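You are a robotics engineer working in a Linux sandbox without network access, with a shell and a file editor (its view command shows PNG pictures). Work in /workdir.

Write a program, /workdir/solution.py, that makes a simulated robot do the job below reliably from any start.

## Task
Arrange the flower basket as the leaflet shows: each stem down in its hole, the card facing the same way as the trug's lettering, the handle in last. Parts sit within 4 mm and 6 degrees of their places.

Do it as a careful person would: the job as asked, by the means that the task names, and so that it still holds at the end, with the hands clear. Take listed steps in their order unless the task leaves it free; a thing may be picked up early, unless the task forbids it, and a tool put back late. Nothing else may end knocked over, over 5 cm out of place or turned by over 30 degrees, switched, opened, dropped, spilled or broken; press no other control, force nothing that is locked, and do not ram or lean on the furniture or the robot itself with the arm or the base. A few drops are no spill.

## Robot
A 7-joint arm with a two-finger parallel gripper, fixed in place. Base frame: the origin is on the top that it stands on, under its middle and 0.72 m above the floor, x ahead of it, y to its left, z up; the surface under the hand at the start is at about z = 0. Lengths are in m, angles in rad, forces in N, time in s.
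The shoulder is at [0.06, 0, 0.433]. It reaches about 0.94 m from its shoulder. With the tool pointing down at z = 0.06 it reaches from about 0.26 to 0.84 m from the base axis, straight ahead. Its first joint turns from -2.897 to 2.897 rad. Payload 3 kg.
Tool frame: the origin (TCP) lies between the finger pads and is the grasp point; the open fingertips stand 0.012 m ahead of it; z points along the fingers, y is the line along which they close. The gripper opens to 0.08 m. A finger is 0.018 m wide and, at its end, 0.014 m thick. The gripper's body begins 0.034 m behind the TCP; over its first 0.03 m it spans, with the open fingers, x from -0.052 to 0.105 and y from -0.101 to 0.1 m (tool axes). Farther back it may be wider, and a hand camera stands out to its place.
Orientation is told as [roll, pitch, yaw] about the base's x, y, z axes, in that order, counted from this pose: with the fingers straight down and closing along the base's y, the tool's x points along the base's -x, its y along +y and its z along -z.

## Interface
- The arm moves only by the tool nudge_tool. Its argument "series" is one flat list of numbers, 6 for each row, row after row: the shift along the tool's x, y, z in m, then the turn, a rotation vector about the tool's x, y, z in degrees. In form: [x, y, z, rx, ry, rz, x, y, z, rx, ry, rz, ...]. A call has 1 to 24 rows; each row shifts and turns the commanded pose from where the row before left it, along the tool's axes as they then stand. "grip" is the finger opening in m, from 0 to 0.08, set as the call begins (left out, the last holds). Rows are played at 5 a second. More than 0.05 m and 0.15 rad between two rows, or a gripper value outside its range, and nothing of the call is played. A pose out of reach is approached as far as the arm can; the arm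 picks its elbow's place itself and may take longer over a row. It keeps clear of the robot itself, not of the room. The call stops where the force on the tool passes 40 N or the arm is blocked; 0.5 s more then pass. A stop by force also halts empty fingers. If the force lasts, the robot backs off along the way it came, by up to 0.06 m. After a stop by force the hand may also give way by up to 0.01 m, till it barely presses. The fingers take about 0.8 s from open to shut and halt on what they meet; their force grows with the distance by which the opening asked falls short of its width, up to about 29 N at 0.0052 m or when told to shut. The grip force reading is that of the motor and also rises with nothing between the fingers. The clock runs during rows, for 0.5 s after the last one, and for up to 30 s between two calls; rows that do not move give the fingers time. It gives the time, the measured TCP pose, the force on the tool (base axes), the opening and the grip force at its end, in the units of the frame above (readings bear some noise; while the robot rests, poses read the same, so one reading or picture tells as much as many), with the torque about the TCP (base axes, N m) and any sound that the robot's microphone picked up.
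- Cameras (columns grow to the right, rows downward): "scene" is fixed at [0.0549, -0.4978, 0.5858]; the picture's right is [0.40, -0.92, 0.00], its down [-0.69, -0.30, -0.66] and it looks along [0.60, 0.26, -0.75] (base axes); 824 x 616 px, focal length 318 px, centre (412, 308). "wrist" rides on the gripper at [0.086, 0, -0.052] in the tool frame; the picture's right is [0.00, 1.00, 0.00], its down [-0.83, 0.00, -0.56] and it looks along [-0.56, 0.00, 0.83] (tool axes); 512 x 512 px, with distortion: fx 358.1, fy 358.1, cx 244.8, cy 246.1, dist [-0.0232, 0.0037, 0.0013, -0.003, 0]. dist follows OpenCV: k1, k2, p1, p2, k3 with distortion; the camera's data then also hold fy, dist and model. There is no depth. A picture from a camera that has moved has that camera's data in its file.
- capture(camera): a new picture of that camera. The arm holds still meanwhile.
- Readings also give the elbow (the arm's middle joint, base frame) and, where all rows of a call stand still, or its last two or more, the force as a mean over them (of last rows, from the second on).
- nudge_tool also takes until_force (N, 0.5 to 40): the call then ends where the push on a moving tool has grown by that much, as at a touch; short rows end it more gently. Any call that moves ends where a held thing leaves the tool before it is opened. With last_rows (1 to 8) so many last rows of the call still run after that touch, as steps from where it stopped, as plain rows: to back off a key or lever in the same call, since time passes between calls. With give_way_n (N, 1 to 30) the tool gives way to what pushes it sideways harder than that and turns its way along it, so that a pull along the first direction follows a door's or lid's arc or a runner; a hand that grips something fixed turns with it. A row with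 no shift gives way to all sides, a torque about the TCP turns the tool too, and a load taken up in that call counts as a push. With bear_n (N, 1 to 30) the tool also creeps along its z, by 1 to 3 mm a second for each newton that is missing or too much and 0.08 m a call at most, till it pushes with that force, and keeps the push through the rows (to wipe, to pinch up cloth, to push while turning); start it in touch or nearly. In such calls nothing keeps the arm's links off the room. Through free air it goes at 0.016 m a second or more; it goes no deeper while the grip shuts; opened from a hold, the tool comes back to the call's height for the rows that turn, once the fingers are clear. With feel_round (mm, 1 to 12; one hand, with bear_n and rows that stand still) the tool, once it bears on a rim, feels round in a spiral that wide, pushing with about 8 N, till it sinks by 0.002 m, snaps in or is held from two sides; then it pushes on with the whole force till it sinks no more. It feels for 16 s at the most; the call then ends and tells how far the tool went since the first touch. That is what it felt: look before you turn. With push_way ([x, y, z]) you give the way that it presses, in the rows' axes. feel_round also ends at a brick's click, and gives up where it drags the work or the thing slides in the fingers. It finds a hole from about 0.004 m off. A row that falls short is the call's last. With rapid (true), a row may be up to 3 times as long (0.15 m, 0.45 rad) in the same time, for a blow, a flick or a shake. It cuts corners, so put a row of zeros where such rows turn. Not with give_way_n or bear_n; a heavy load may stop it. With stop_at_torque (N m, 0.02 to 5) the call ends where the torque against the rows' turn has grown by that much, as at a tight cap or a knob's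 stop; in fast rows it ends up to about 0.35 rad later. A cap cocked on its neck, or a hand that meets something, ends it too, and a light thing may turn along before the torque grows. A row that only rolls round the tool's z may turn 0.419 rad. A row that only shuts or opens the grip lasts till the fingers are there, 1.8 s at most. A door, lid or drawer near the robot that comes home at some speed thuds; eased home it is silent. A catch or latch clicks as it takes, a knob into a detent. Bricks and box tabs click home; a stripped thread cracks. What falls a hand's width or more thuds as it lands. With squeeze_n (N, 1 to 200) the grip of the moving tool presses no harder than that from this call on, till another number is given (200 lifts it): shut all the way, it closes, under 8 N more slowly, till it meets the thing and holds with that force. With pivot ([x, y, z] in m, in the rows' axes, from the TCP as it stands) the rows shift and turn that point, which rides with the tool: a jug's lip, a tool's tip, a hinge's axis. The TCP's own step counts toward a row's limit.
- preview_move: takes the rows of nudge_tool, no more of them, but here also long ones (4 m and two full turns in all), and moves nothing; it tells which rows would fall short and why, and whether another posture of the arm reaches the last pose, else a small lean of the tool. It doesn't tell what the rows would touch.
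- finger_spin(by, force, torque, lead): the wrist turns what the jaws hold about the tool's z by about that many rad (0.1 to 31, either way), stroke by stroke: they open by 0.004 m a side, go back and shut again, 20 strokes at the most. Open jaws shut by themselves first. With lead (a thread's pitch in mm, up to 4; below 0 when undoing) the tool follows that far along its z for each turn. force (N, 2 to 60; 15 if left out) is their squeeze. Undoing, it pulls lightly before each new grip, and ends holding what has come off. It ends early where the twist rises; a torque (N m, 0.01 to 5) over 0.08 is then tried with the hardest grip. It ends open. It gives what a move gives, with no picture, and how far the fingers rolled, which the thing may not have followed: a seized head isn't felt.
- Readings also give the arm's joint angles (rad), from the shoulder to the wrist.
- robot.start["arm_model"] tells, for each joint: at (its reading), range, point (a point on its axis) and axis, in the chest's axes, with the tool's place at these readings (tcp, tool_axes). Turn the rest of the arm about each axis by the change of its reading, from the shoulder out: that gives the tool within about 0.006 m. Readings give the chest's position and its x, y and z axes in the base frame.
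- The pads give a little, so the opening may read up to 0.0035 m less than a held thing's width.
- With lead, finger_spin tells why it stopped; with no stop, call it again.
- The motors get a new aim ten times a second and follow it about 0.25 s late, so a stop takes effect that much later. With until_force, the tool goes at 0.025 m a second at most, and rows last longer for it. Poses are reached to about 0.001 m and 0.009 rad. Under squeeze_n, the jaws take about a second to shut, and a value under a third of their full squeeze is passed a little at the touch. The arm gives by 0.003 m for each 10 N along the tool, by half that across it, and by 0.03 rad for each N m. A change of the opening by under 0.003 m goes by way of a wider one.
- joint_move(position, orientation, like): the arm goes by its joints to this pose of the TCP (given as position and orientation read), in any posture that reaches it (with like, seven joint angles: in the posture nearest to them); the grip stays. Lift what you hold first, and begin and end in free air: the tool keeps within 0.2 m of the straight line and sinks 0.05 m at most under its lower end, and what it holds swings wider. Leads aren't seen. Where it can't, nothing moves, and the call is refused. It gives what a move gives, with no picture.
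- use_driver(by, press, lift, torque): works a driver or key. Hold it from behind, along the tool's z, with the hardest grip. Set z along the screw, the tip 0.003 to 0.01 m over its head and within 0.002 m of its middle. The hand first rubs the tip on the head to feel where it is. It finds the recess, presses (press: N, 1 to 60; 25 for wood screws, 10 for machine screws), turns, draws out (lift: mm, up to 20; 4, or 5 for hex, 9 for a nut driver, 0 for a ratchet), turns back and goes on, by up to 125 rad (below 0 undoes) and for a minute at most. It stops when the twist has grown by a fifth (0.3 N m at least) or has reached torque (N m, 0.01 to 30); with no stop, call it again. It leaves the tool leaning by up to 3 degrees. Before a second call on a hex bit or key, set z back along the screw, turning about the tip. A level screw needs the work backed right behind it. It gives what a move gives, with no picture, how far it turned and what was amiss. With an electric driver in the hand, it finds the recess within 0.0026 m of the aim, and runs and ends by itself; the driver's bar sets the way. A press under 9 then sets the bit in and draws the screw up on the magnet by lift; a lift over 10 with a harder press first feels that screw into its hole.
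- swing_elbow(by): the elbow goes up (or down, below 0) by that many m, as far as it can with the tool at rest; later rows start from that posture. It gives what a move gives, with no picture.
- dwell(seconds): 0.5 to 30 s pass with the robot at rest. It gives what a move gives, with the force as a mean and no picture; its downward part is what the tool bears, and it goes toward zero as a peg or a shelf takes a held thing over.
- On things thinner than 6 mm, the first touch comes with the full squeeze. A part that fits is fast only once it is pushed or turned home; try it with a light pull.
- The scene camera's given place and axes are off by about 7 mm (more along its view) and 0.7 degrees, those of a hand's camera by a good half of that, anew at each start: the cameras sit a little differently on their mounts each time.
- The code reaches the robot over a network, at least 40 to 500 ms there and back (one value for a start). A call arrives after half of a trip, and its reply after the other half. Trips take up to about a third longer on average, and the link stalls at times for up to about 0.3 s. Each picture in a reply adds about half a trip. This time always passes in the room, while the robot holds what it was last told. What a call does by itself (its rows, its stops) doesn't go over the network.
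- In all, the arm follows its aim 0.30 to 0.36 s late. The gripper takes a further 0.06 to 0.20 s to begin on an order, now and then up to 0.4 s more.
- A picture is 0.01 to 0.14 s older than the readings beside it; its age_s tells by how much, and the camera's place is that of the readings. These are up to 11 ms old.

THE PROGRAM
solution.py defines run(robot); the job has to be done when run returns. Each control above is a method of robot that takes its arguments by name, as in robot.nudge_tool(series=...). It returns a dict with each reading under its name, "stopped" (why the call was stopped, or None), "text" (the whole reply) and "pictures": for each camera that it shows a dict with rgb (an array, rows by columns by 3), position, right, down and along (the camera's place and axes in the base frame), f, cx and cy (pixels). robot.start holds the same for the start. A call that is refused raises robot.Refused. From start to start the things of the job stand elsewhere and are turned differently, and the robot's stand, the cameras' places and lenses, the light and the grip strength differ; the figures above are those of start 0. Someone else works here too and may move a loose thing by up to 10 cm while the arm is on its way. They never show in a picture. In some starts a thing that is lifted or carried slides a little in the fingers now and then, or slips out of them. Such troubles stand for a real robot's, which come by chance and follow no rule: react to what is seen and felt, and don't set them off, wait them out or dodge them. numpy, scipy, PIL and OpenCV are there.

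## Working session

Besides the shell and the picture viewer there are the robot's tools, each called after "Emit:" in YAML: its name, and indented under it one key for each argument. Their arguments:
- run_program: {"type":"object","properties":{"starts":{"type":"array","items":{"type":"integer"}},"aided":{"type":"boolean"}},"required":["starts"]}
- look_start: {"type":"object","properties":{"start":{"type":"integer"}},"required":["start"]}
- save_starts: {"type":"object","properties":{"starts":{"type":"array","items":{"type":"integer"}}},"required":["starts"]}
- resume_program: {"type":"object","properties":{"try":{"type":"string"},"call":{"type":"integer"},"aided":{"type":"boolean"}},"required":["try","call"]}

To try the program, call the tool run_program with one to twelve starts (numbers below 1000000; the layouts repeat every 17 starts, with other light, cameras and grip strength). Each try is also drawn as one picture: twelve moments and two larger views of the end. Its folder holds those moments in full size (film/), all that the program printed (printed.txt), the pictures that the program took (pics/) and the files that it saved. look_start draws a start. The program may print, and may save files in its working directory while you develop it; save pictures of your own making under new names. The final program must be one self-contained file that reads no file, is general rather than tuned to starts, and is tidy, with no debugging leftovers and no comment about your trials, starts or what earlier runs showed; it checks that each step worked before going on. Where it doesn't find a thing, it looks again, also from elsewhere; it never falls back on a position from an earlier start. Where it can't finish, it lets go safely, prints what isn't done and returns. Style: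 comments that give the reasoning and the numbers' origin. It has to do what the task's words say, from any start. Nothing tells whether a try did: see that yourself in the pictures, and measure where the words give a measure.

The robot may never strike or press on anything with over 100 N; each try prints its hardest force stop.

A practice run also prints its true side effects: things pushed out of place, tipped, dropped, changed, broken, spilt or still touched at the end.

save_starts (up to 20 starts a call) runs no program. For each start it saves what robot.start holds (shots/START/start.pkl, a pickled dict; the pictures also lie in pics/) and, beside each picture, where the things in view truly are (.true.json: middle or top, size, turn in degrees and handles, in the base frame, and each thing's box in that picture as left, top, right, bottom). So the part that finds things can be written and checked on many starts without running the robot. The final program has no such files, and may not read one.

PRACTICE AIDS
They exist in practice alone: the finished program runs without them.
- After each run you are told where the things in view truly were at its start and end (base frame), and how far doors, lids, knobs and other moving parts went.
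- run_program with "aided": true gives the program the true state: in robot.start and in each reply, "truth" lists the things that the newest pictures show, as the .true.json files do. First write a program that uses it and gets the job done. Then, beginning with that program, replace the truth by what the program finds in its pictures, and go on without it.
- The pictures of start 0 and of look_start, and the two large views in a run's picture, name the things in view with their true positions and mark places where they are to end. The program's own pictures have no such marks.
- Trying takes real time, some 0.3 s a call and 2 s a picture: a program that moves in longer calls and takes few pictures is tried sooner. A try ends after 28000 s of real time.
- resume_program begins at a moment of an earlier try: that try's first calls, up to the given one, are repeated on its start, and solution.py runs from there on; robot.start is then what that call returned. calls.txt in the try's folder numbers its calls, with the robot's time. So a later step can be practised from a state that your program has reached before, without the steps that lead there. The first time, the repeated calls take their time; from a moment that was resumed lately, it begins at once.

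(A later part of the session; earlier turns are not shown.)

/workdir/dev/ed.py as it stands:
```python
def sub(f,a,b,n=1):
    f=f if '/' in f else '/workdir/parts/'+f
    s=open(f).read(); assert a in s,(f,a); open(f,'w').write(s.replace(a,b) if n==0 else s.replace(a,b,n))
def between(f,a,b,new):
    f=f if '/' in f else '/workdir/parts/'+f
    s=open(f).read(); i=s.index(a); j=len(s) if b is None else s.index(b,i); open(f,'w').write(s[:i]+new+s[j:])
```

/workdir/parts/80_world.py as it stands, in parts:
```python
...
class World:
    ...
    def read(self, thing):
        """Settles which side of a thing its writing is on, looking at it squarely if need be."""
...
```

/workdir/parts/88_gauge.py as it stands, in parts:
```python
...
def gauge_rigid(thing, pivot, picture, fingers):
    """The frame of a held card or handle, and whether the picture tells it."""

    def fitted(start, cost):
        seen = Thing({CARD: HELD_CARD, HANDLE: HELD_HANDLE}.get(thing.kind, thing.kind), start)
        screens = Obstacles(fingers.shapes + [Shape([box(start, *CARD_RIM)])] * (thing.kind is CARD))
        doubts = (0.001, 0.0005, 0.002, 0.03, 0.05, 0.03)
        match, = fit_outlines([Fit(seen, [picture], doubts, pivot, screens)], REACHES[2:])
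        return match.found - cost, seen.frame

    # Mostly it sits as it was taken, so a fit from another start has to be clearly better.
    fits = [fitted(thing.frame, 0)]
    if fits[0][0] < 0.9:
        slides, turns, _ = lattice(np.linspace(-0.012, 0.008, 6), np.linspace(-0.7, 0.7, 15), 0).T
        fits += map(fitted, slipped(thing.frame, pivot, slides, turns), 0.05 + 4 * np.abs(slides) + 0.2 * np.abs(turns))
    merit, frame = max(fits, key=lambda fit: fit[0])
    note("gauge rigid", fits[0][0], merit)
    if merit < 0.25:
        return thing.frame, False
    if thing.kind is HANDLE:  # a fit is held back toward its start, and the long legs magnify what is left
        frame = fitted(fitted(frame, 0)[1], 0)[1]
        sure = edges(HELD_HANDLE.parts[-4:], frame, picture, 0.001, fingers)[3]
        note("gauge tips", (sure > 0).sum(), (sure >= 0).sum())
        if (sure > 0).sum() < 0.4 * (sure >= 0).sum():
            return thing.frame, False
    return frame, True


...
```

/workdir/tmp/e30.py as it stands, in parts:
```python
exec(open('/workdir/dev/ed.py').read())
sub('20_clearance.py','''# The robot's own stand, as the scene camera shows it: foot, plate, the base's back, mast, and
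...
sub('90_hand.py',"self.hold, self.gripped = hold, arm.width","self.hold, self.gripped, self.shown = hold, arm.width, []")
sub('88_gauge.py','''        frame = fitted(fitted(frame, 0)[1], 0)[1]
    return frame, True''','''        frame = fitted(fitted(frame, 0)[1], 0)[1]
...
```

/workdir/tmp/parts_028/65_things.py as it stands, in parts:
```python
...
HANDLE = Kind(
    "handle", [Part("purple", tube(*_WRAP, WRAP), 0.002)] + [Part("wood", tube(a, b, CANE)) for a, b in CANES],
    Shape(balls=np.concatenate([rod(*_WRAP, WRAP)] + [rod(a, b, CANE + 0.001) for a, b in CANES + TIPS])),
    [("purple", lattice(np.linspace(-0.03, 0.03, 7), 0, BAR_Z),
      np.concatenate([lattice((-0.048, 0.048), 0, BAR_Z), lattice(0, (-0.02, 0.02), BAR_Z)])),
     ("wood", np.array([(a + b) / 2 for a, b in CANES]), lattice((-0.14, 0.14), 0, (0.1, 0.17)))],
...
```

```bash
cd /workdir; cat > tmp/e31.py <<'EOF'
exec(open('/workdir/dev/ed.py').read())
sub('88_gauge.py','''    if merit < 0.25:
        return thing.frame, False
''','''    if merit < (0.5 if thing.kind is HANDLE else 0.25):
        return thing.frame, False
''',1)
sub('88_gauge.py','''(sure > 0).sum() < 0.4 * (sure >= 0).sum():''','''(sure > 0).sum() < 0.25 * (sure >= 0).sum():  # in front of other wood the tip does not show''',1)
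EOF
python3 tmp/e31.py; export OMP_NUM_THREADS=1; (timeout 560 python3 -W ignore dev/t_dry.py 0 1 2 3 > tmp/dry_a.txt 2>&1 &) ; timeout 560 python3 -W ignore dev/t_dry.py 4 7 13 83 > tmp/dry_b.txt 2>&1; sleep 5; cut -c1-220 tmp/dry_a.txt tmp/dry_b.txt | tail -60
```

```text
    raise Trouble("a step failed too often")
Trouble: a step failed too often
LAYOUT 0
END 0 undone 11 t 510 cpu 33 calls 211 pics 55
LAYOUT 1
  [0|5] LAY ANEW <red rose [ 0.181 -0.001  0.015]> 89/w4/z14/o33R 3.44
  [204|35] LAY ANEW <pink rose [ 0.327 -0.044  0.015]> 92/w4/z14/o21R 2.07
  [360|49] LAY ANEW <lavender [0.265 0.273 0.124]> 45/w14/z118/o30 0.353
  [398|53] LAY ANEW <red rose [0.306 0.339 0.015]> rim/w26/z59/o42R 3.5
  [496|62] LAY ANEW <daisy [0.168 0.085 0.02 ]> -113/w40/z102/o56R 5.09
   SHORT [0.1716 0.0868 0.078 ]
Trying again: the daisy did not come free.
  [522|64] MISHAP the daisy did not come free
  [532|65] LAY ANEW <daisy [0.382 0.25  0.021]> 87/w40/z102/o56R 2.16
  [619|73] LAY ANEW <daisy [0.168 0.085 0.02 ]> -114/w40/z102/o56R 5.58
END 1 undone 0 t 966 cpu 110 calls 430 pics 80
LAYOUT 2
  [149|24] LAY ANEW <pink rose [0.434 0.408 0.015]> -91/w26/z59/o37R 3.76
  [233|30] LAY ANEW <pink rose [0.315 0.683 0.011]> 120/w4/z14/o20R 1.07
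  [314|36] LAY ANEW <red rose [0.444 0.502 0.015]> 67/w30/z63/o41R 1.61
  [406|43] LAY ANEW <red rose [0.41  0.155 0.015]> -107/w30/z63/o41R 1.85
  [555|54] LAY ANEW <daisy [0.2   0.205 0.02 ]> rim/w13/z102/o29R 2.66
END 2 undone 0 t 874 cpu 86 calls 404 pics 76
LAYOUT 3
  [174|27] LAY ANEW <pink rose [0.414 0.494 0.015]> -90/w4/z14/o20R 0.72
  [246|34] LAY ANEW <pink rose [0.217 0.701 0.023]> -75/w4/z14/o20R 0.603
  [366|44] LAY ANEW <red rose [0.274 0.475 0.015]> -105/w4/z34/o21 1.97
  [439|50] LAY ANEW <daisy [0.186 0.248 0.02 ]> -103/w40/z102/o51R 1.4
  [526|59] LAY ANEW <daisy [0.136 0.506 0.02 ]> rim/w13/z102/o29R 2.05
Traceback (most recent call last):
  File "/workdir/dev/t_dry.py", line 44, in <module>
    try: job.build()
         ~~~~~~~~~^^
  File "/workdir/parts/95_job.py", line 192, in build
    raise Trouble("a step failed too often")
Trouble: a step failed too often
LAYOUT 4
END 4 undone 11 t 494 cpu 38 calls 197 pics 55
LAYOUT 7
  [119|18] LAY ANEW <pink rose [0.164 0.114 0.011]> 110/w4/z14/o21R 2.75
  [211|26] LAY ANEW <pink rose [0.232 0.321 0.015]> -90/w30/z63/o46 1.4
  [358|40] LAY ANEW <red rose [0.246 0.51  0.023]> rim/w26/z59/o42R 2.69
  [479|49] LAY ANEW <daisy [0.242 0.153 0.02 ]> 75/w4/z72/o21 1.84
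END 7 undone 0 t 792 cpu 90 calls 379 pics 73
LAYOUT 13
  [96|16] LAY ANEW <pink rose [0.449 0.328 0.015]> 97/w30/z63/o46R 2.87
  [193|23] LAY ANEW <pink rose [0.375 0.532 0.023]> 105/w4/z14/o20R 0.974
  [269|29] LAY ANEW <red rose [0.213 0.618 0.015]> -90/w4/z14/o20R 0.696
  [357|35] LAY ANEW <red rose [0.447 0.433 0.015]> rim/w26/z59/o42R 3.59
  [488|42] LAY ANEW <daisy [0.234 0.657 0.02 ]> 76/w40/z102/o56R 1.74
END 13 undone 0 t 812 cpu 76 calls 378 pics 76
LAYOUT 83
   SHORT [0.3334 0.2966 0.1664]
  [118|18] LAY ANEW <pink rose [0.372 0.4   0.015]> rim/w26/z59/o42R 2.83
  [193|27] LAY ANEW <lavender [0.384 0.707 0.124]> 45/w14/z118/o30 0.386
  [230|31] LAY ANEW <lavender [0.381 0.606 0.124]> -75/w14/z118/o30 0.378
  [273|35] LAY ANEW <pink rose [0.481 0.726 0.016]> -98/w26/z59/o57R 4.7
  [510|52] LAY ANEW <daisy [0.236 0.263 0.021]> rim/w13/z102/o29R 2.37
  [601|65] LAY ANEW <sunflower [0.261 0.811 0.027]> -107/w54/z136/o70R 1.61
END 83 undone 0 t 865 cpu 95 calls 394 pics 79
```

```bash
cd /workdir; cat parts/85_plan.py
```

```text
# ---------------------------------------------------------------------------------------------
# Holds: the ways in which the fingers can take each kind of thing.
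# ---------------------------------------------------------------------------------------------

# In the thing's frame: the tool, and the point that is gripped. Then the width between the shut
# fingers, the opening to come with, and a cost for how much less sure this hold is than the
# best. A rough hold serves only to move a thing aside. Last, the squeeze to take it with.
Hold = namedtuple("Hold", "tool point width opening cost rough squeeze", defaults=(FULL,))


def backed(tools, by):
    return tools @ pose((0, 0, -by))


def hold_at(point, width, opening, cost, lean=0, roll=0, turn=0, depth=0.0, rough=False):
    """A hold on a point that lies depth ahead of the TCP. From above and closing along y, the
    tool is turned about z, rolled about x and then leans about its own y (degrees); a positive
    lean lowers the camera. The pads end 12 mm ahead of the TCP, so depth costs more and more."""
    turn, roll, lean = np.radians((turn, roll, lean))
    rotation = spin(turn * UP) @ spin((roll, 0, 0)) @ spin((0, -lean, 0)) @ TOOL_DOWN
    return Hold(backed(pose(point, rotation), depth), np.array(point, float), width, opening,
                cost + 8000 * depth ** 2, rough)


def flower_holds(kind, stems, tips):
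    """Across the head; across the stem at some heights, and roughly at some near the tip; and,
    where the hand only fits along the stem, on the head's rim with the last 12 mm of the fingers."""
    low, high, radius = kind.drum
    head, holds = (0, 0, (low + high) / 2), []
    depths = (0, 0.004, 0.008) + {LAVENDER: (0.011,), DAISY: (0.016,), SUNFLOWER: (0.016,)}.get(kind, ())
    for lean, side in itertools.product((0, 20, 35, 45, 55, 65, 75, 90, 105, 120, 135), (1, -1)):
        holds += [hold_at(head, 2 * radius, 2 * radius + spare, 0.004 * lean + 35 * (0.016 - spare),
                          side * lean, depth=depth, rough=lean > 90 or depth > 0.012)
                  for depth in depths for spare in (0.016, 0.008)]
        holds += [hold_at((0, 0, z), 2 * STEM, opening, 0.2 + 0.004 * lean + 35 * (0.02 - opening),
                          side * lean, depth=depth, rough=lean > 105 or z in tips)
                  for z in (stems + tips) * (lean > 50) for depth in (0.003, 0.008) for opening in (0.02, 0.012)]
    # On a rose's small rim the fingers meet the calyx too, and a hard squeeze would pop it out.
    low, cost, squeeze = (low - 0.008, 2.6, 2 * GENTLE) if kind in ROSES else (low, 1.6, FULL)
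    return holds + [hold_at((0, 0, (low + high) / 2), high - low, high - low + spare,
                            cost - 8000 * radius ** 2 + 35 * (0.016 - spare),
                            roll=roll, depth=radius, rough=True)._replace(squeeze=squeeze)
                    for roll in (90, -90) for spare in (0.016, 0.008) if kind is not LAVENDER]


def brick_holds():
    """Across its top edge, as the trug's sides come up to 20 mm under that; roughly, farther down."""
    return [hold_at((x, 0, z), 0.054, opening, 12 * abs(x) + 0.01 * abs(lean) + 30 * (OPEN - opening),
                    lean, depth=depth, rough=z < 0.05)
            for x in (0, -0.025, 0.025, -0.05, 0.05, -0.07, 0.07) for z, depth in ((0.054, 0), (0.054, 0.007), (0.046, 0))
            for lean in (0, -12, 12, -24, 24, -36, 36, -50, 50) for opening in (OPEN, 0.066)]


def card_holds():
    """By its edges or by its faces."""
    return [hold_at((0, -0.0013, 0.066), width, width + 0.018, cost + 0.004 * abs(lean), side * lean,
                    turn=turn + half, depth=depth)
            for width, turn, cost in ((0.04, 90, 0), (0.0026, 0, 0.3)) for half in (0, 180)
            for lean in (0, 9, 16, 25, 35, 45, 60, 75) for side in (1, -1) for depth in (0, 0.006, 0.011)]


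def handle_holds():
    """On its wrap, which has eight flats: between two of them it would turn in the fingers. From
    45 degrees to one side the camera sees the far leg's tip, which tells best how it hangs."""
    return [hold_at((0, 0, BAR_Z), 2 * WRAP, 0.04, cost + extra, lean, roll, depth=depth)
            for roll, cost in ((-45, 0), (45, 0), (0, 1.2), (-90, 0.7), (90, 0.7)) for depth in (0, 0.004, 0.008)
            for lean, extra in ((0, 0), (-15, 0.25), (-33, 0.5), (15, 1.5))]


def self_clear(kind, holds):
    """The holds in which only the pads touch the thing."""
    itself = Obstacles([kind.shape])
    return [hold for hold in holds if itself.hand_gap(hold.tool[None], hand_boxes(hold.opening), 0.001) > -0.001]


HOLDS = {kind: self_clear(kind, holds) for kind, holds in {
    **{rose: flower_holds(rose, (0.034,), (0.014,)) for rose in ROSES},
    DAISY: flower_holds(DAISY, (0.05, 0.072), (0.03,)),
    SUNFLOWER: flower_holds(SUNFLOWER, (0.07, 0.1), (0.04,)), LAVENDER: flower_holds(LAVENDER, (0.07,), ()),
    BRICK: brick_holds(), CARD: card_holds(), HANDLE: handle_holds()}.items()}
# A card that lies flat is too thin to aim at: the fingers stop over its edges and feel for the table.
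OVER_FLAT_CARD = [hold_at((0, -0.0013, 0.061), 0.04, 0.056, -6000 * depth ** 2, side * lean, turn=turn, depth=depth)
                  for turn in (90, 270) for lean in (90, 96, 83, 75) for side in (1, -1) for depth in (0.014, 0.017)]


def lies_flat(thing):
    return thing.kind is CARD and abs(thing.frame[2, 1]) > 0.95


def laid_flat(card):
    """The frame of a card that lies flat; pictures tell its slant badly. Face up, it rests on its
    top edge and on the end of its pick, 0.1 rad aslant."""
    slant = -np.pi / 2 - 0.1 if card.frame[2, 1] < 0 else np.pi / 2
    return pose(card.anchor, spin(yaw_of(card.frame) * UP) @ spin((slant, 0, 0))) @ inverse(pose(CARD.anchor[1]))


def unseen_tip(hold):
    """A cost for holds in which the camera cannot check the tip that is to find a hole: it sees
    from 0 to 69 degrees off the tool's z, and the head hides what lies behind it."""
    eye = carry(hold.tool, (0.086, 0, -0.052))
    x, _, z = -eye @ hold.tool[:3, :3]
    return 0.7 * (not 0.03 < np.arctan2(-x, z) < 1.15 or norm(eye[:2]) < 0.25 * eye[2])


# ---------------------------------------------------------------------------------------------
# Planning: choosing a hold with which a thing can be both picked up and set where it is to go.
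# ---------------------------------------------------------------------------------------------

# The tool's poses before, at and after a pick or a setting down, and the posture at the first.
Move = namedtuple("Move", "cost joints stops")
BACK_OFF, HOVER, RELEASE = 0.06, 0.052, 0.009
ROOMY = 0.005  # a gap that costs nothing


def twins(kind, frame):
    """The frames that stand for the same pose of a thing. A flower's begin with y level."""
    if kind in FLOWERS:
        level, third = across(frame[:3, 2])
        return pose(frame[:3, 3], np.column_stack([-third, level, frame[:3, 2]]) @ yaws(15))
    return frame @ pose(rotation=yaws(360 if kind is CARD else 180))


def narrowest(ways, openings, obstacles, least=0.0):
    """The hand's narrowest gap along each of some ways, up to ROOMY. Once it is under least, the
    rest of a way is left out."""
    gaps, openings = np.full(len(ways[0]), ROOMY), np.broadcast_to(openings, len(ways[0]))
    for opening, way in itertools.product(np.unique(openings), ways):
        left = (gaps > least) & (openings == opening)
        if left.any():
            gaps[left] = np.minimum(gaps[left], obstacles.hand_gap(way[left], hand_boxes(opening), ROOMY))
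    return gaps


def tightness(gaps):
    return np.where(gaps > 0, 100 * (ROOMY - gaps), np.inf)


def workable(tools, least=0.0):
    """A quick first test: the shut hand is over the table, the fingers point no more than 20
    degrees upward, and the wrist, 0.21 m behind them, is within the arm's 0.8 m."""
    middles, halves, room = hand_boxes(0.01)
    lowest = tools[:, 2, :3] @ middles.T - np.abs(tools[:, 2, :3]) @ halves.T - room
    return (tools[:, 2, 3] + lowest.min(1) > least) & (tools[:, 2, 2] < 0.35) \
        & (norm(carry(tools, (0, 0, -0.21)) - (0.06, 0, 0.433)) < 0.795)


def moves(arm, tools, costs, stops_of, obstacles, most):
    """Yields the index and the Move of poses that the arm can work at, the cheaper ones first.
    For an index, stops_of gives the stops with the arm as it is on coming and on going, or None."""
    order = cheapest(costs)[:most]
    for first in range(0, len(order), 40):
        batch = order[first:first + 40]
        joints, strain = arm.reachable(tools[batch], obstacles, effort=0.02)
        for best in cheapest(costs[batch] + strain)[:20]:
            stops, coming, going = stops_of(batch[best])
            if stops is None:
                continue
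            before = arm.follows(joints[best], stops[1::-1], obstacles)
            after = None if before is None else arm.follows(before, stops, obstacles)
            if after is not None and any(coming.exits(before, stops[0], obstacles)) \
                    and any(going.exits(after, stops[2], obstacles)):
                yield batch[best], Move(costs[batch[best]] + strain[best], before, stops)


def turned(point, axis, angles):
    """The motions that turn things about a line."""
    return pose(point, spin(np.multiply.outer(angles, axis))) @ pose(-point)


def grips(thing, rough):
    """Pairs of a hold and the tool's pose for it on a thing where it is, with or without the rough
    ones. Fingers may also come askew, by up to 45 degrees and with a wider opening, at the card's
    faces or, roughly, at a flower that lies. They swing a thin thing into line as they shut. By
    its edges they may tip the card over the 4 degrees of play in its hole, for 2 cm more reach,
    and the brick by 15 degrees, which takes the hand's body past the handle wherever the brick is."""
    found, is_flower = [], thing.kind in FLOWERS
    frames = twins(thing.kind, laid_flat(thing) if lies_flat(thing) else thing.frame)
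    for hold in OVER_FLAT_CARD if lies_flat(thing) else HOLDS[thing.kind]:
        if hold.rough and not rough:
            continue
        point, thin = carry(thing.frame, hold.point), hold.width < 0.015
        askew = rough and not thing.upright and hold.opening - hold.width < 0.01 if is_flower \
            else thing.kind is CARD and thin
        steps = 2 * askew
        if lies_flat(thing):  # the more the hand leans, the less of the pads reaches down to it
            hold, steps = hold._replace(cost=hold.cost + 6 * norm((frames[0] @ hold.tool)[:2, 2])), 3 * rough
        for angle in 0.38 * np.arange(-steps, steps + 1):
            wider = (0.022 if hold.width < 0.025 else 0.008) * min(np.tan(abs(angle)), 1)
            own = hold._replace(opening=round(hold.opening + wider, 3), cost=hold.cost + 1.5 * abs(angle))
            tools = turned(point, UP, angle) @ frames @ hold.tool
            for frame, tool in zip(*(each[workable(tools, -0.004)] for each in (frames, tools))):
                found.append((own if thin or not angle else own._replace(tool=inverse(frame) @ tool, rough=True), tool))
        if thing.kind is CARD and thing.upright and not thin:
            tools = turned(thing.frame[:3, 3] + HOLE_DEPTH / 2 * UP, thing.frame[:3, 1], (-0.07, 0.07)) @ thing.frame @ hold.tool
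            found += [(hold._replace(cost=hold.cost + 1, squeeze=GENTLE), tool) for tool in tools[workable(tools)]]
        if thing.kind is BRICK and hold.rough:
            tools = shifted(turned(point, thing.frame[:3, 0], (-0.26, 0.26)), 0.005 * UP)[:, None] @ frames @ hold.tool
            found += [(hold._replace(cost=hold.cost + 1, squeeze=2 * GENTLE), tool) for tool in tools.reshape(-1, 4, 4)]
    return found


def varied(thing, pairs, obstacles):
    """For a thing in a tight corner: holds that lie between the listed ones, by small random
    changes to those that come nearest to fitting."""
    chance, found = np.random.default_rng(0), []
    tools, openings = np.array([tool for _, tool in pairs]), [hold.opening for hold, _ in pairs]
    gaps = narrowest([tools], openings, obstacles, -1)
    for index in np.argsort([0.003 * hold.cost for hold, _ in pairs] - gaps)[:60]:
        hold, tool = pairs[index]
        is_flower, point = thing.kind in FLOWERS, carry(thing.frame, hold.point)
        for lean, roll, swing, side, depth in chance.uniform(-1, 1, (40, 5)):
            change = turned(carry(inverse(hold.tool), hold.point), (0, 1, 0), 0.13 * lean) \
                @ pose((0.005 * side, 0, 0.002 * depth))
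            swung = turned(point, UP, 0.15 * swing * is_flower) \
                @ turned(point, thing.frame[:3, 2], 0.13 * roll * is_flower)
            found.append((hold._replace(tool=hold.tool @ change, cost=hold.cost + 0.2), swung @ tool @ change))
    return found


def off_centre(pairs):
    """For a thing that lies on the table: rough holds with the hand to one side and wider open. As
    the fingers shut, one of them sweeps the thing to the middle; it must not pass over it."""
    found = []
    for (hold, tool), aside in itertools.product(pairs, (-0.02, -0.01, 0.01, 0.02)):
        if hold.opening + 2 * abs(aside) <= OPEN and abs(aside * tool[2, 1]) < 0.003:
            own = hold._replace(opening=round(hold.opening + 2 * abs(aside), 3), cost=hold.cost + 30 * abs(aside))
            found.append((own, shifted(tool, aside * tool[:3, 1] * (1, 1, 0))))
    return found


def approaches(thing, tools, openings, obstacles):
    """For each pose the direction that the open hand best comes from, and a cost. That is along
    the fingers if it can be; their gap is a slot, so it may also be aslant."""
    itself, costs, comes = Obstacles([thing.shape()]), np.full(len(tools), np.inf), np.zeros((len(tools), 3))
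    own = np.flatnonzero(workable(tools))
    own = own[narrowest([tools[own]], openings[own], obstacles) > 0]
    for direction in -np.concatenate([cone(0), cone(0.5, count=8), cone(1.1, count=2)]):
        slant = 0.5 * np.arccos(-direction[2])
        left = own[costs[own] > slant + 0.3]
        come = tools[left, :3, :3] @ direction
        ways = [shifted(tools[left], by * come) for by in (BACK_OFF, 0.021, 0, 0.007, 0.04, 0.014, 0.029)]
        cost = tightness(narrowest(ways, openings[left], obstacles)) + slant
        clear = np.flatnonzero(cost < costs[left])
        clear = clear[narrowest([way[clear] for way in ways], openings[left[clear]], itself, -0.001) > -0.001]
        costs[left[clear]], comes[left[clear]] = cost[clear], come[clear]
    return comes, costs


def picks(arm, thing, pairs, obstacles, extra=lambda hold: 0):
    """Yields holds with the Move that picks a thing up in them; extra gives each a further cost."""
    holds, tools = [hold for hold, _ in pairs], np.reshape([tool for _, tool in pairs], (-1, 4, 4))
    comes, costs = approaches(thing, tools, np.array([hold.opening for hold in holds]), obstacles)
    costs += 1.5 * np.abs(tools[:, 2, 1]) * (not thing.upright)  # best with both fingers equally low
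    for index in np.flatnonzero(np.isfinite(costs)):
        costs[index] += holds[index].cost + extra(holds[index])
    touching = min(obstacles.load_gap(thing.frame[None], thing.balls(thing.frame))[0], 0)

    def stops_of(index):
        """What stands in a hole leaves straight up, by 5 mm more than the hole is deep; anything
        else may also leave as the hand came. It may not run into more than it touches now."""
        tool, hold = tools[index], holds[index]
        load = Thing(thing.kind, inverse(hold.tool)).balls(np.eye(4))
        in_hole = thing.upright and thing.kind is not BRICK
        for leave in [0.033 * UP] if in_hole else [0.04 * UP, BACK_OFF * comes[index]]:
            way = shifted(tool, np.linspace(0, 1, 5)[:, None] * leave)
            if leave[2] > 0.01 and obstacles.hand_gap(way, hand_boxes(hold.width)).min() > 0 \
                    and obstacles.load_gap(way, load).min() > touching - 0.003:
                return ([shifted(tool, BACK_OFF * comes[index]), tool, way[-1]],
                        arm.holding(hold.opening, NO_BALLS), arm.holding(hold.width, load))
        return None, None, None

    for index, move in moves(arm, tools, costs, stops_of, obstacles, 480):
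        yield holds[index], move


def setting(goals, grasp, width, obstacles):
    """The tool's poses that bring a thing held at grasp to each of some goals, and their costs."""
    tools = goals @ grasp
    costs, own = np.full(len(tools), np.inf), workable(tools)
    if width < 0.005:  # a head that drops on fingers that held its stem is dragged along by them
        own &= (goals[:, 2, 2] < 0.7) | (goals[:, 2, 3] < goals[:, 2, 3].min(initial=1) + 0.001)
    ways = [backed(tools[own], by) for by in (0, 0.015, 0.04)] + [shifted(tools[own], up * UP) for up in (0.02, HOVER)]
    costs[own] = tightness(narrowest(ways, min(width + RELEASE, OPEN), obstacles))
    return tools, costs


def best_setting(arm, kind, goals, costs, grasp, width, obstacles):
    """The Move that sets a thing held at grasp at the best of some goals, or None."""
    tools, tight = setting(goals, grasp, width, obstacles)
    arms = arm.holding(width, Thing(kind, np.eye(4)).balls(grasp)), arm.holding(width + RELEASE, NO_BALLS)

    def stops_of(index):
        return [shifted(tools[index], HOVER * UP), tools[index], backed(tools[index], 0.04)], *arms

    return next((move for _, move in moves(arm, tools, costs + tight, stops_of, obstacles, 120)), None)


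def best_transfer(arm, thing, pairs, goals, costs, obstacles, extra):
    """The cost, the hold and the pick that serve best to bring a thing to one of some goals, or
    None. Of the first three holds that work at both ends it takes the cheapest."""
    rough, settings, found = {}, {}, []

    def at_goal(hold):
        key = hold.tool.tobytes()
        if key not in rough:
            rough[key] = (costs + setting(goals, hold.tool, hold.width, obstacles)[1]).min()
        return rough[key] + extra(hold)

    for hold, pick in itertools.islice(picks(arm, thing, pairs, obstacles, at_goal), 40):
        key = hold.tool.tobytes()
        if key not in settings:
            settings[key] = best_setting(arm, thing.kind, goals, costs, hold.tool, hold.width, obstacles)
            if settings[key]:
                found.append((pick.cost - rough[key] + settings[key].cost, hold, pick))
        if len(found) > 2 or found and pick.cost > found[0][0] + 0.3:
            break
    return min(found, key=lambda each: each[0], default=None)
```

```bash
cd /workdir; export OMP_NUM_THREADS=1; cat dev/t_dry.py; cut -c1-200 tmp/dry_a.txt | tail -4; timeout 200 python3 -W ignore dev/t_dry.py -v 0 2>&1 | cut -c1-200 | head -50
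```

```text
# kinematic dry run: no pictures, no contacts
exec(open('/workdir/dev/t_map.py').read())
import traceback
exec(open('/workdir/dev/x_run.py').read().split('def _key')[0])
RNG=np.random.default_rng(1)
class Fake:
    class Refused(Exception): pass
    def __init__(s,k):
        s.start=start_of(k); s.chain=Chain(s.start); s.q=np.array(s.start['joint angles']); s.w=0.08; s.t=0; s.calls=0; s.pics=0
        a=Arm(s); s.T=a.tool; s.q=s.chain.solve(s.q[None],s.T[None],10)[0][0]; d=s.start['pictures']['wrist']; s.d=d
        s.mount=inverse(s.T)@pose(d['position'],np.column_stack([d['right'],d['down'],d['along']])); s.expect=0.01
    def out(s,stopped=None):
        s.calls+=1
        return {'position':s.T[:3,3],'orientation':Rotation.from_matrix(s.T[:3,:3]@TOOL_DOWN).as_euler('xyz'),'joint angles':s.q,'grip_width':s.w,'wrist_force':[0,0,0],'stopped':stopped}
    def nudge_tool(s,series,grip=None,**k):
        R=np.reshape(series,(-1,6)); assert 1<=len(R)<=24 and norm(R[:,:3]).max()<=0.05 and np.radians(norm(R[:,3:])).max()<=0.15
        if grip is not None: s.w=grip if grip>0 else s.expect
        s.t+=0.8
        for r in R:
            T=s.T@pose(r[:3],spin(np.radians(r[3:]))); q,ok=s.chain.solve(s.q[None],T[None],8); s.t+=max(0.2,norm(r[:3])/0.025*('until_force' in k))
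            if not ok[0]: print('   SHORT',T[:3,3]); return s.out('short')
            s.T,s.q=T,q[0]
        return s.out()
    def preview_move(s,series): return {}
    def joint_move(s,position,orientation,like):
        if '-r' in sys.argv and (max(s.q[3],like[3])>2.62 or min(s.T[2,3],position[2])<0.12 or RNG.random()<0.05): print('   REFUSE',s.q.round(2),np.round(like,2)); raise s.Refused('x')
        s.T=pose(position,Rotation.from_euler('xyz',orientation).as_matrix()@TOOL_DOWN); s.t+=1.5+np.abs(s.q-like).max()*1.3; s.q=np.array(like); return s.out()
    def capture(s,camera):
        F=s.T@s.mount; s.pics+=1; s.t+=0.3
        return {'pictures':{'wrist':dict(s.d,position=F[:3,3],right=F[:3,0],down=F[:3,1],along=F[:3,2])}}
V='-v' in sys.argv
def note(*w):
    if V or w[0] in('LAY ANEW','MISHAP','no route'): print('  [%.0f|%.0f]'%(R.t,time.process_time()-T0),*[('<%s %s>'%(x.kind.name,x.anchor.round(3)) if isinstance(x,Thing) else '%.3g'%x if isinstance(x,float) else x) for x in w],flush=True)
World.stays=lambda s,t,p:True
World.confirm=lambda s,t:bool(s.near_views(t))
Hand._gauge=lambda s,*p:bool(s.eyes.snap())
_pick=Hand.pick
def pick(s,thing,hold,move): R.expect=hold.width*0.8; return _pick(s,thing,hold,move)
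Hand.pick=pick
if __name__=='__main__' and 't_dry' in sys.argv[0]:
  for k in [a for a in sys.argv[1:] if a[0]!='-']:
    w=pw(RUNS[int(k)]); R=Fake(int(k)); T0=time.process_time(); job=Job(R); job.world.things=w.things; job.world.walls=w.walls; job.world.unseen=0.08
    print('LAYOUT',k)
    try: job.build()
    except Exception: traceback.print_exc()
    print('END',k,'undone',len(job.basket.undone()),'t %.0f cpu %.0f calls %d pics %d'%(R.t,time.process_time()-T0,R.calls,R.pics),flush=True)
  [246|34] LAY ANEW <pink rose [0.217 0.701 0.023]> -75/w4/z14/o20R 0.603
  [366|44] LAY ANEW <red rose [0.274 0.475 0.015]> -105/w4/z34/o21 1.97
  [439|50] LAY ANEW <daisy [0.186 0.248 0.02 ]> -103/w40/z102/o51R 1.4
  [526|59] LAY ANEW <daisy [0.136 0.506 0.02 ]> rim/w13/z102/o29R 2.05
LAYOUT 0
  [0|6] PLAN brick in the trug 0.37 <brick [ 0.205 -0.728  0.058]> 0/w54/z54/o80
  [5|6] went [0, 'S', 1] True [-1.3746  1.0321 -0.0001  1.2705 -0.      0.839  -0.1242]
  [11|6] reached <brick [ 0.205 -0.728  0.058]> [-0.  0.  0.] [0 0 0]
  [12|6] gripped 0.0432 0.054
  [22|7] went [0, 'S', 1] True [-2.0181  0.4932  0.627   2.4731 -0.8478  0.3795 -0.7384]
  [22|7] rows [-1.8959  0.5661  0.5764  2.4092 -0.9043  0.3811 -0.6257]
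  [24|7] went [1] True [-1.896   0.5661  0.5764  2.4092 -0.9043  0.3811 -0.6257]
  [25|7] above <brick [ 0.238 -0.426  0.105]>
  [33|7] felt <brick [ 0.238 -0.426  0.062]> [0. 0.] depth 38 of 0.038 [0 0 0] False False
  [38|7] rows [-1.9279  0.323   0.7136  2.3351 -0.2313  0.8779  0.1461]
  [41|7] went [1] True [-1.9271  0.3227  0.7128  2.3351 -0.2308  0.8778  0.1458]
  [47|8] went [0, 'S', 1] True [-1.0199  0.4273 -0.0771  2.1039 -0.3482  0.8889 -1.7914]
  [47|9] PLAN card in hole 3 of the front row 0.0777 <card [ 0.278 -0.704  0.068]> 9/w40/z66/o58
  [54|9] went [1, 'S', 1] True [-1.3666  1.0011  0.0662  1.3014  0.1578  0.8583 -1.7555]
  [59|9] reached <card [ 0.278 -0.704  0.068]> [-0.  0. -0.] [0 0 0]
  [60|9] gripped 0.032 0.04
  [65|9] rows [-1.5618  0.1266  0.3197  2.5037 -0.0065  0.6707 -2.9062]
  [68|9] went [1] True [-1.5635  0.1267  0.3213  2.5037 -0.0069  0.6706 -2.9059]
  [68|9] rows [-1.4974  0.3928  0.2806  2.3511 -0.1279  0.5684 -2.786 ]
  [70|10] went [1] True [-1.5016  0.3933  0.2845  2.3511 -0.1309  0.5686 -2.7838]
  [72|10] above <card [ 0.239 -0.442  0.135]>
  [79|10] felt <card [ 0.239 -0.442  0.102]> [-0. -0.] depth 28 of 0.028 [0 0 0] False False
  [84|10] rows [-1.5735  0.65    0.2961  1.7269 -0.0146  1.1646 -2.938 ]
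  [86|10] went [1] True [-1.5729  0.6499  0.2954  1.7269 -0.0142  1.1646 -2.9383]
  [90|11] went [1, 'S', 0] True [-1.4308  0.6424  0.4917  1.7995 -0.5289  1.1938 -3.241 ]
  [90|11] front <card [ 0.239 -0.442  0.102]> -1
  [90|12] PLAN card in hole 3 of the front row 0.178 <card [ 0.239 -0.442  0.102]> 0/w40/z66/o58
  [91|12] rows [-1.6259  0.3518  0.3859  2.4571 -0.3585  0.3788 -2.5967]
  [94|12] went [1] True [-1.6287  0.3522  0.3884  2.4569 -0.3608  0.3791 -2.595 ]
  [99|12] reached <card [ 0.239 -0.442  0.102]> [-0.  0. -0.] [0 0 0]
  [100|12] gripped 0.032 0.04
  [110|13] went [0, 'S', 0] True [-0.2338  0.4127 -0.7246  2.2658  0.4794  0.6141  0.1545]
  [110|13] rows [-0.4658  0.4503 -0.6273  2.4183  0.6561  0.432  -0.1828]
  [112|13] went [1] True [-0.4652  0.4505 -0.6278  2.4182  0.6566  0.4322 -0.1832]
  [114|13] above <card [ 0.239 -0.442  0.135]>
  [120|13] felt <card [ 0.239 -0.442  0.102]> [-0. -0.] depth 28 of 0.028 [0 0 0] False False
  [132|14] went [0, 'S', 1] True [-1.3397  0.6276  0.0277  1.7247  0.1552  1.1735 -3.0474]
  [137|14] went [1, 'S', 0] True [-0.7969  0.5733 -0.1052  1.8791 -0.467   1.0791 -2.7852]
  [137|14] front <card [ 0.239 -0.442  0.102]> -1
  [137|15] PLAN card in hole 3 of the front row 0.174 <card [ 0.239 -0.442  0.102]> 0/w40/z66/o58
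  [138|15] rows [-1.1679  0.3201 -0.0148  2.469   0.0134  0.3526 -2.8646]
  [140|15] went [1] True [-1.1694  0.3201 -0.0135  2.469   0.0122  0.3525 -2.8637]
  [145|15] reached <card [ 0.239 -0.442  0.102]> [ 0. -0. -0.] [0 0 0]
  [146|16] gripped 0.032 0.04
  [156|16] went [0, 'S', 0] True [-0.2338  0.4127 -0.7246  2.2658  0.4794  0.6141  0.1545]
  [156|16] rows [-0.4658  0.4503 -0.6273  2.4183  0.6561  0.432  -0.1828]
  [158|16] went [1] True [-0.4652  0.4505 -0.6278  2.4182  0.6566  0.4322 -0.1832]
  [160|16] above <card [ 0.239 -0.442  0.135]>
  [167|16] felt <card [ 0.239 -0.442  0.102]> [-0. -0.] depth 28 of 0.028 [0 0 0] False False
```

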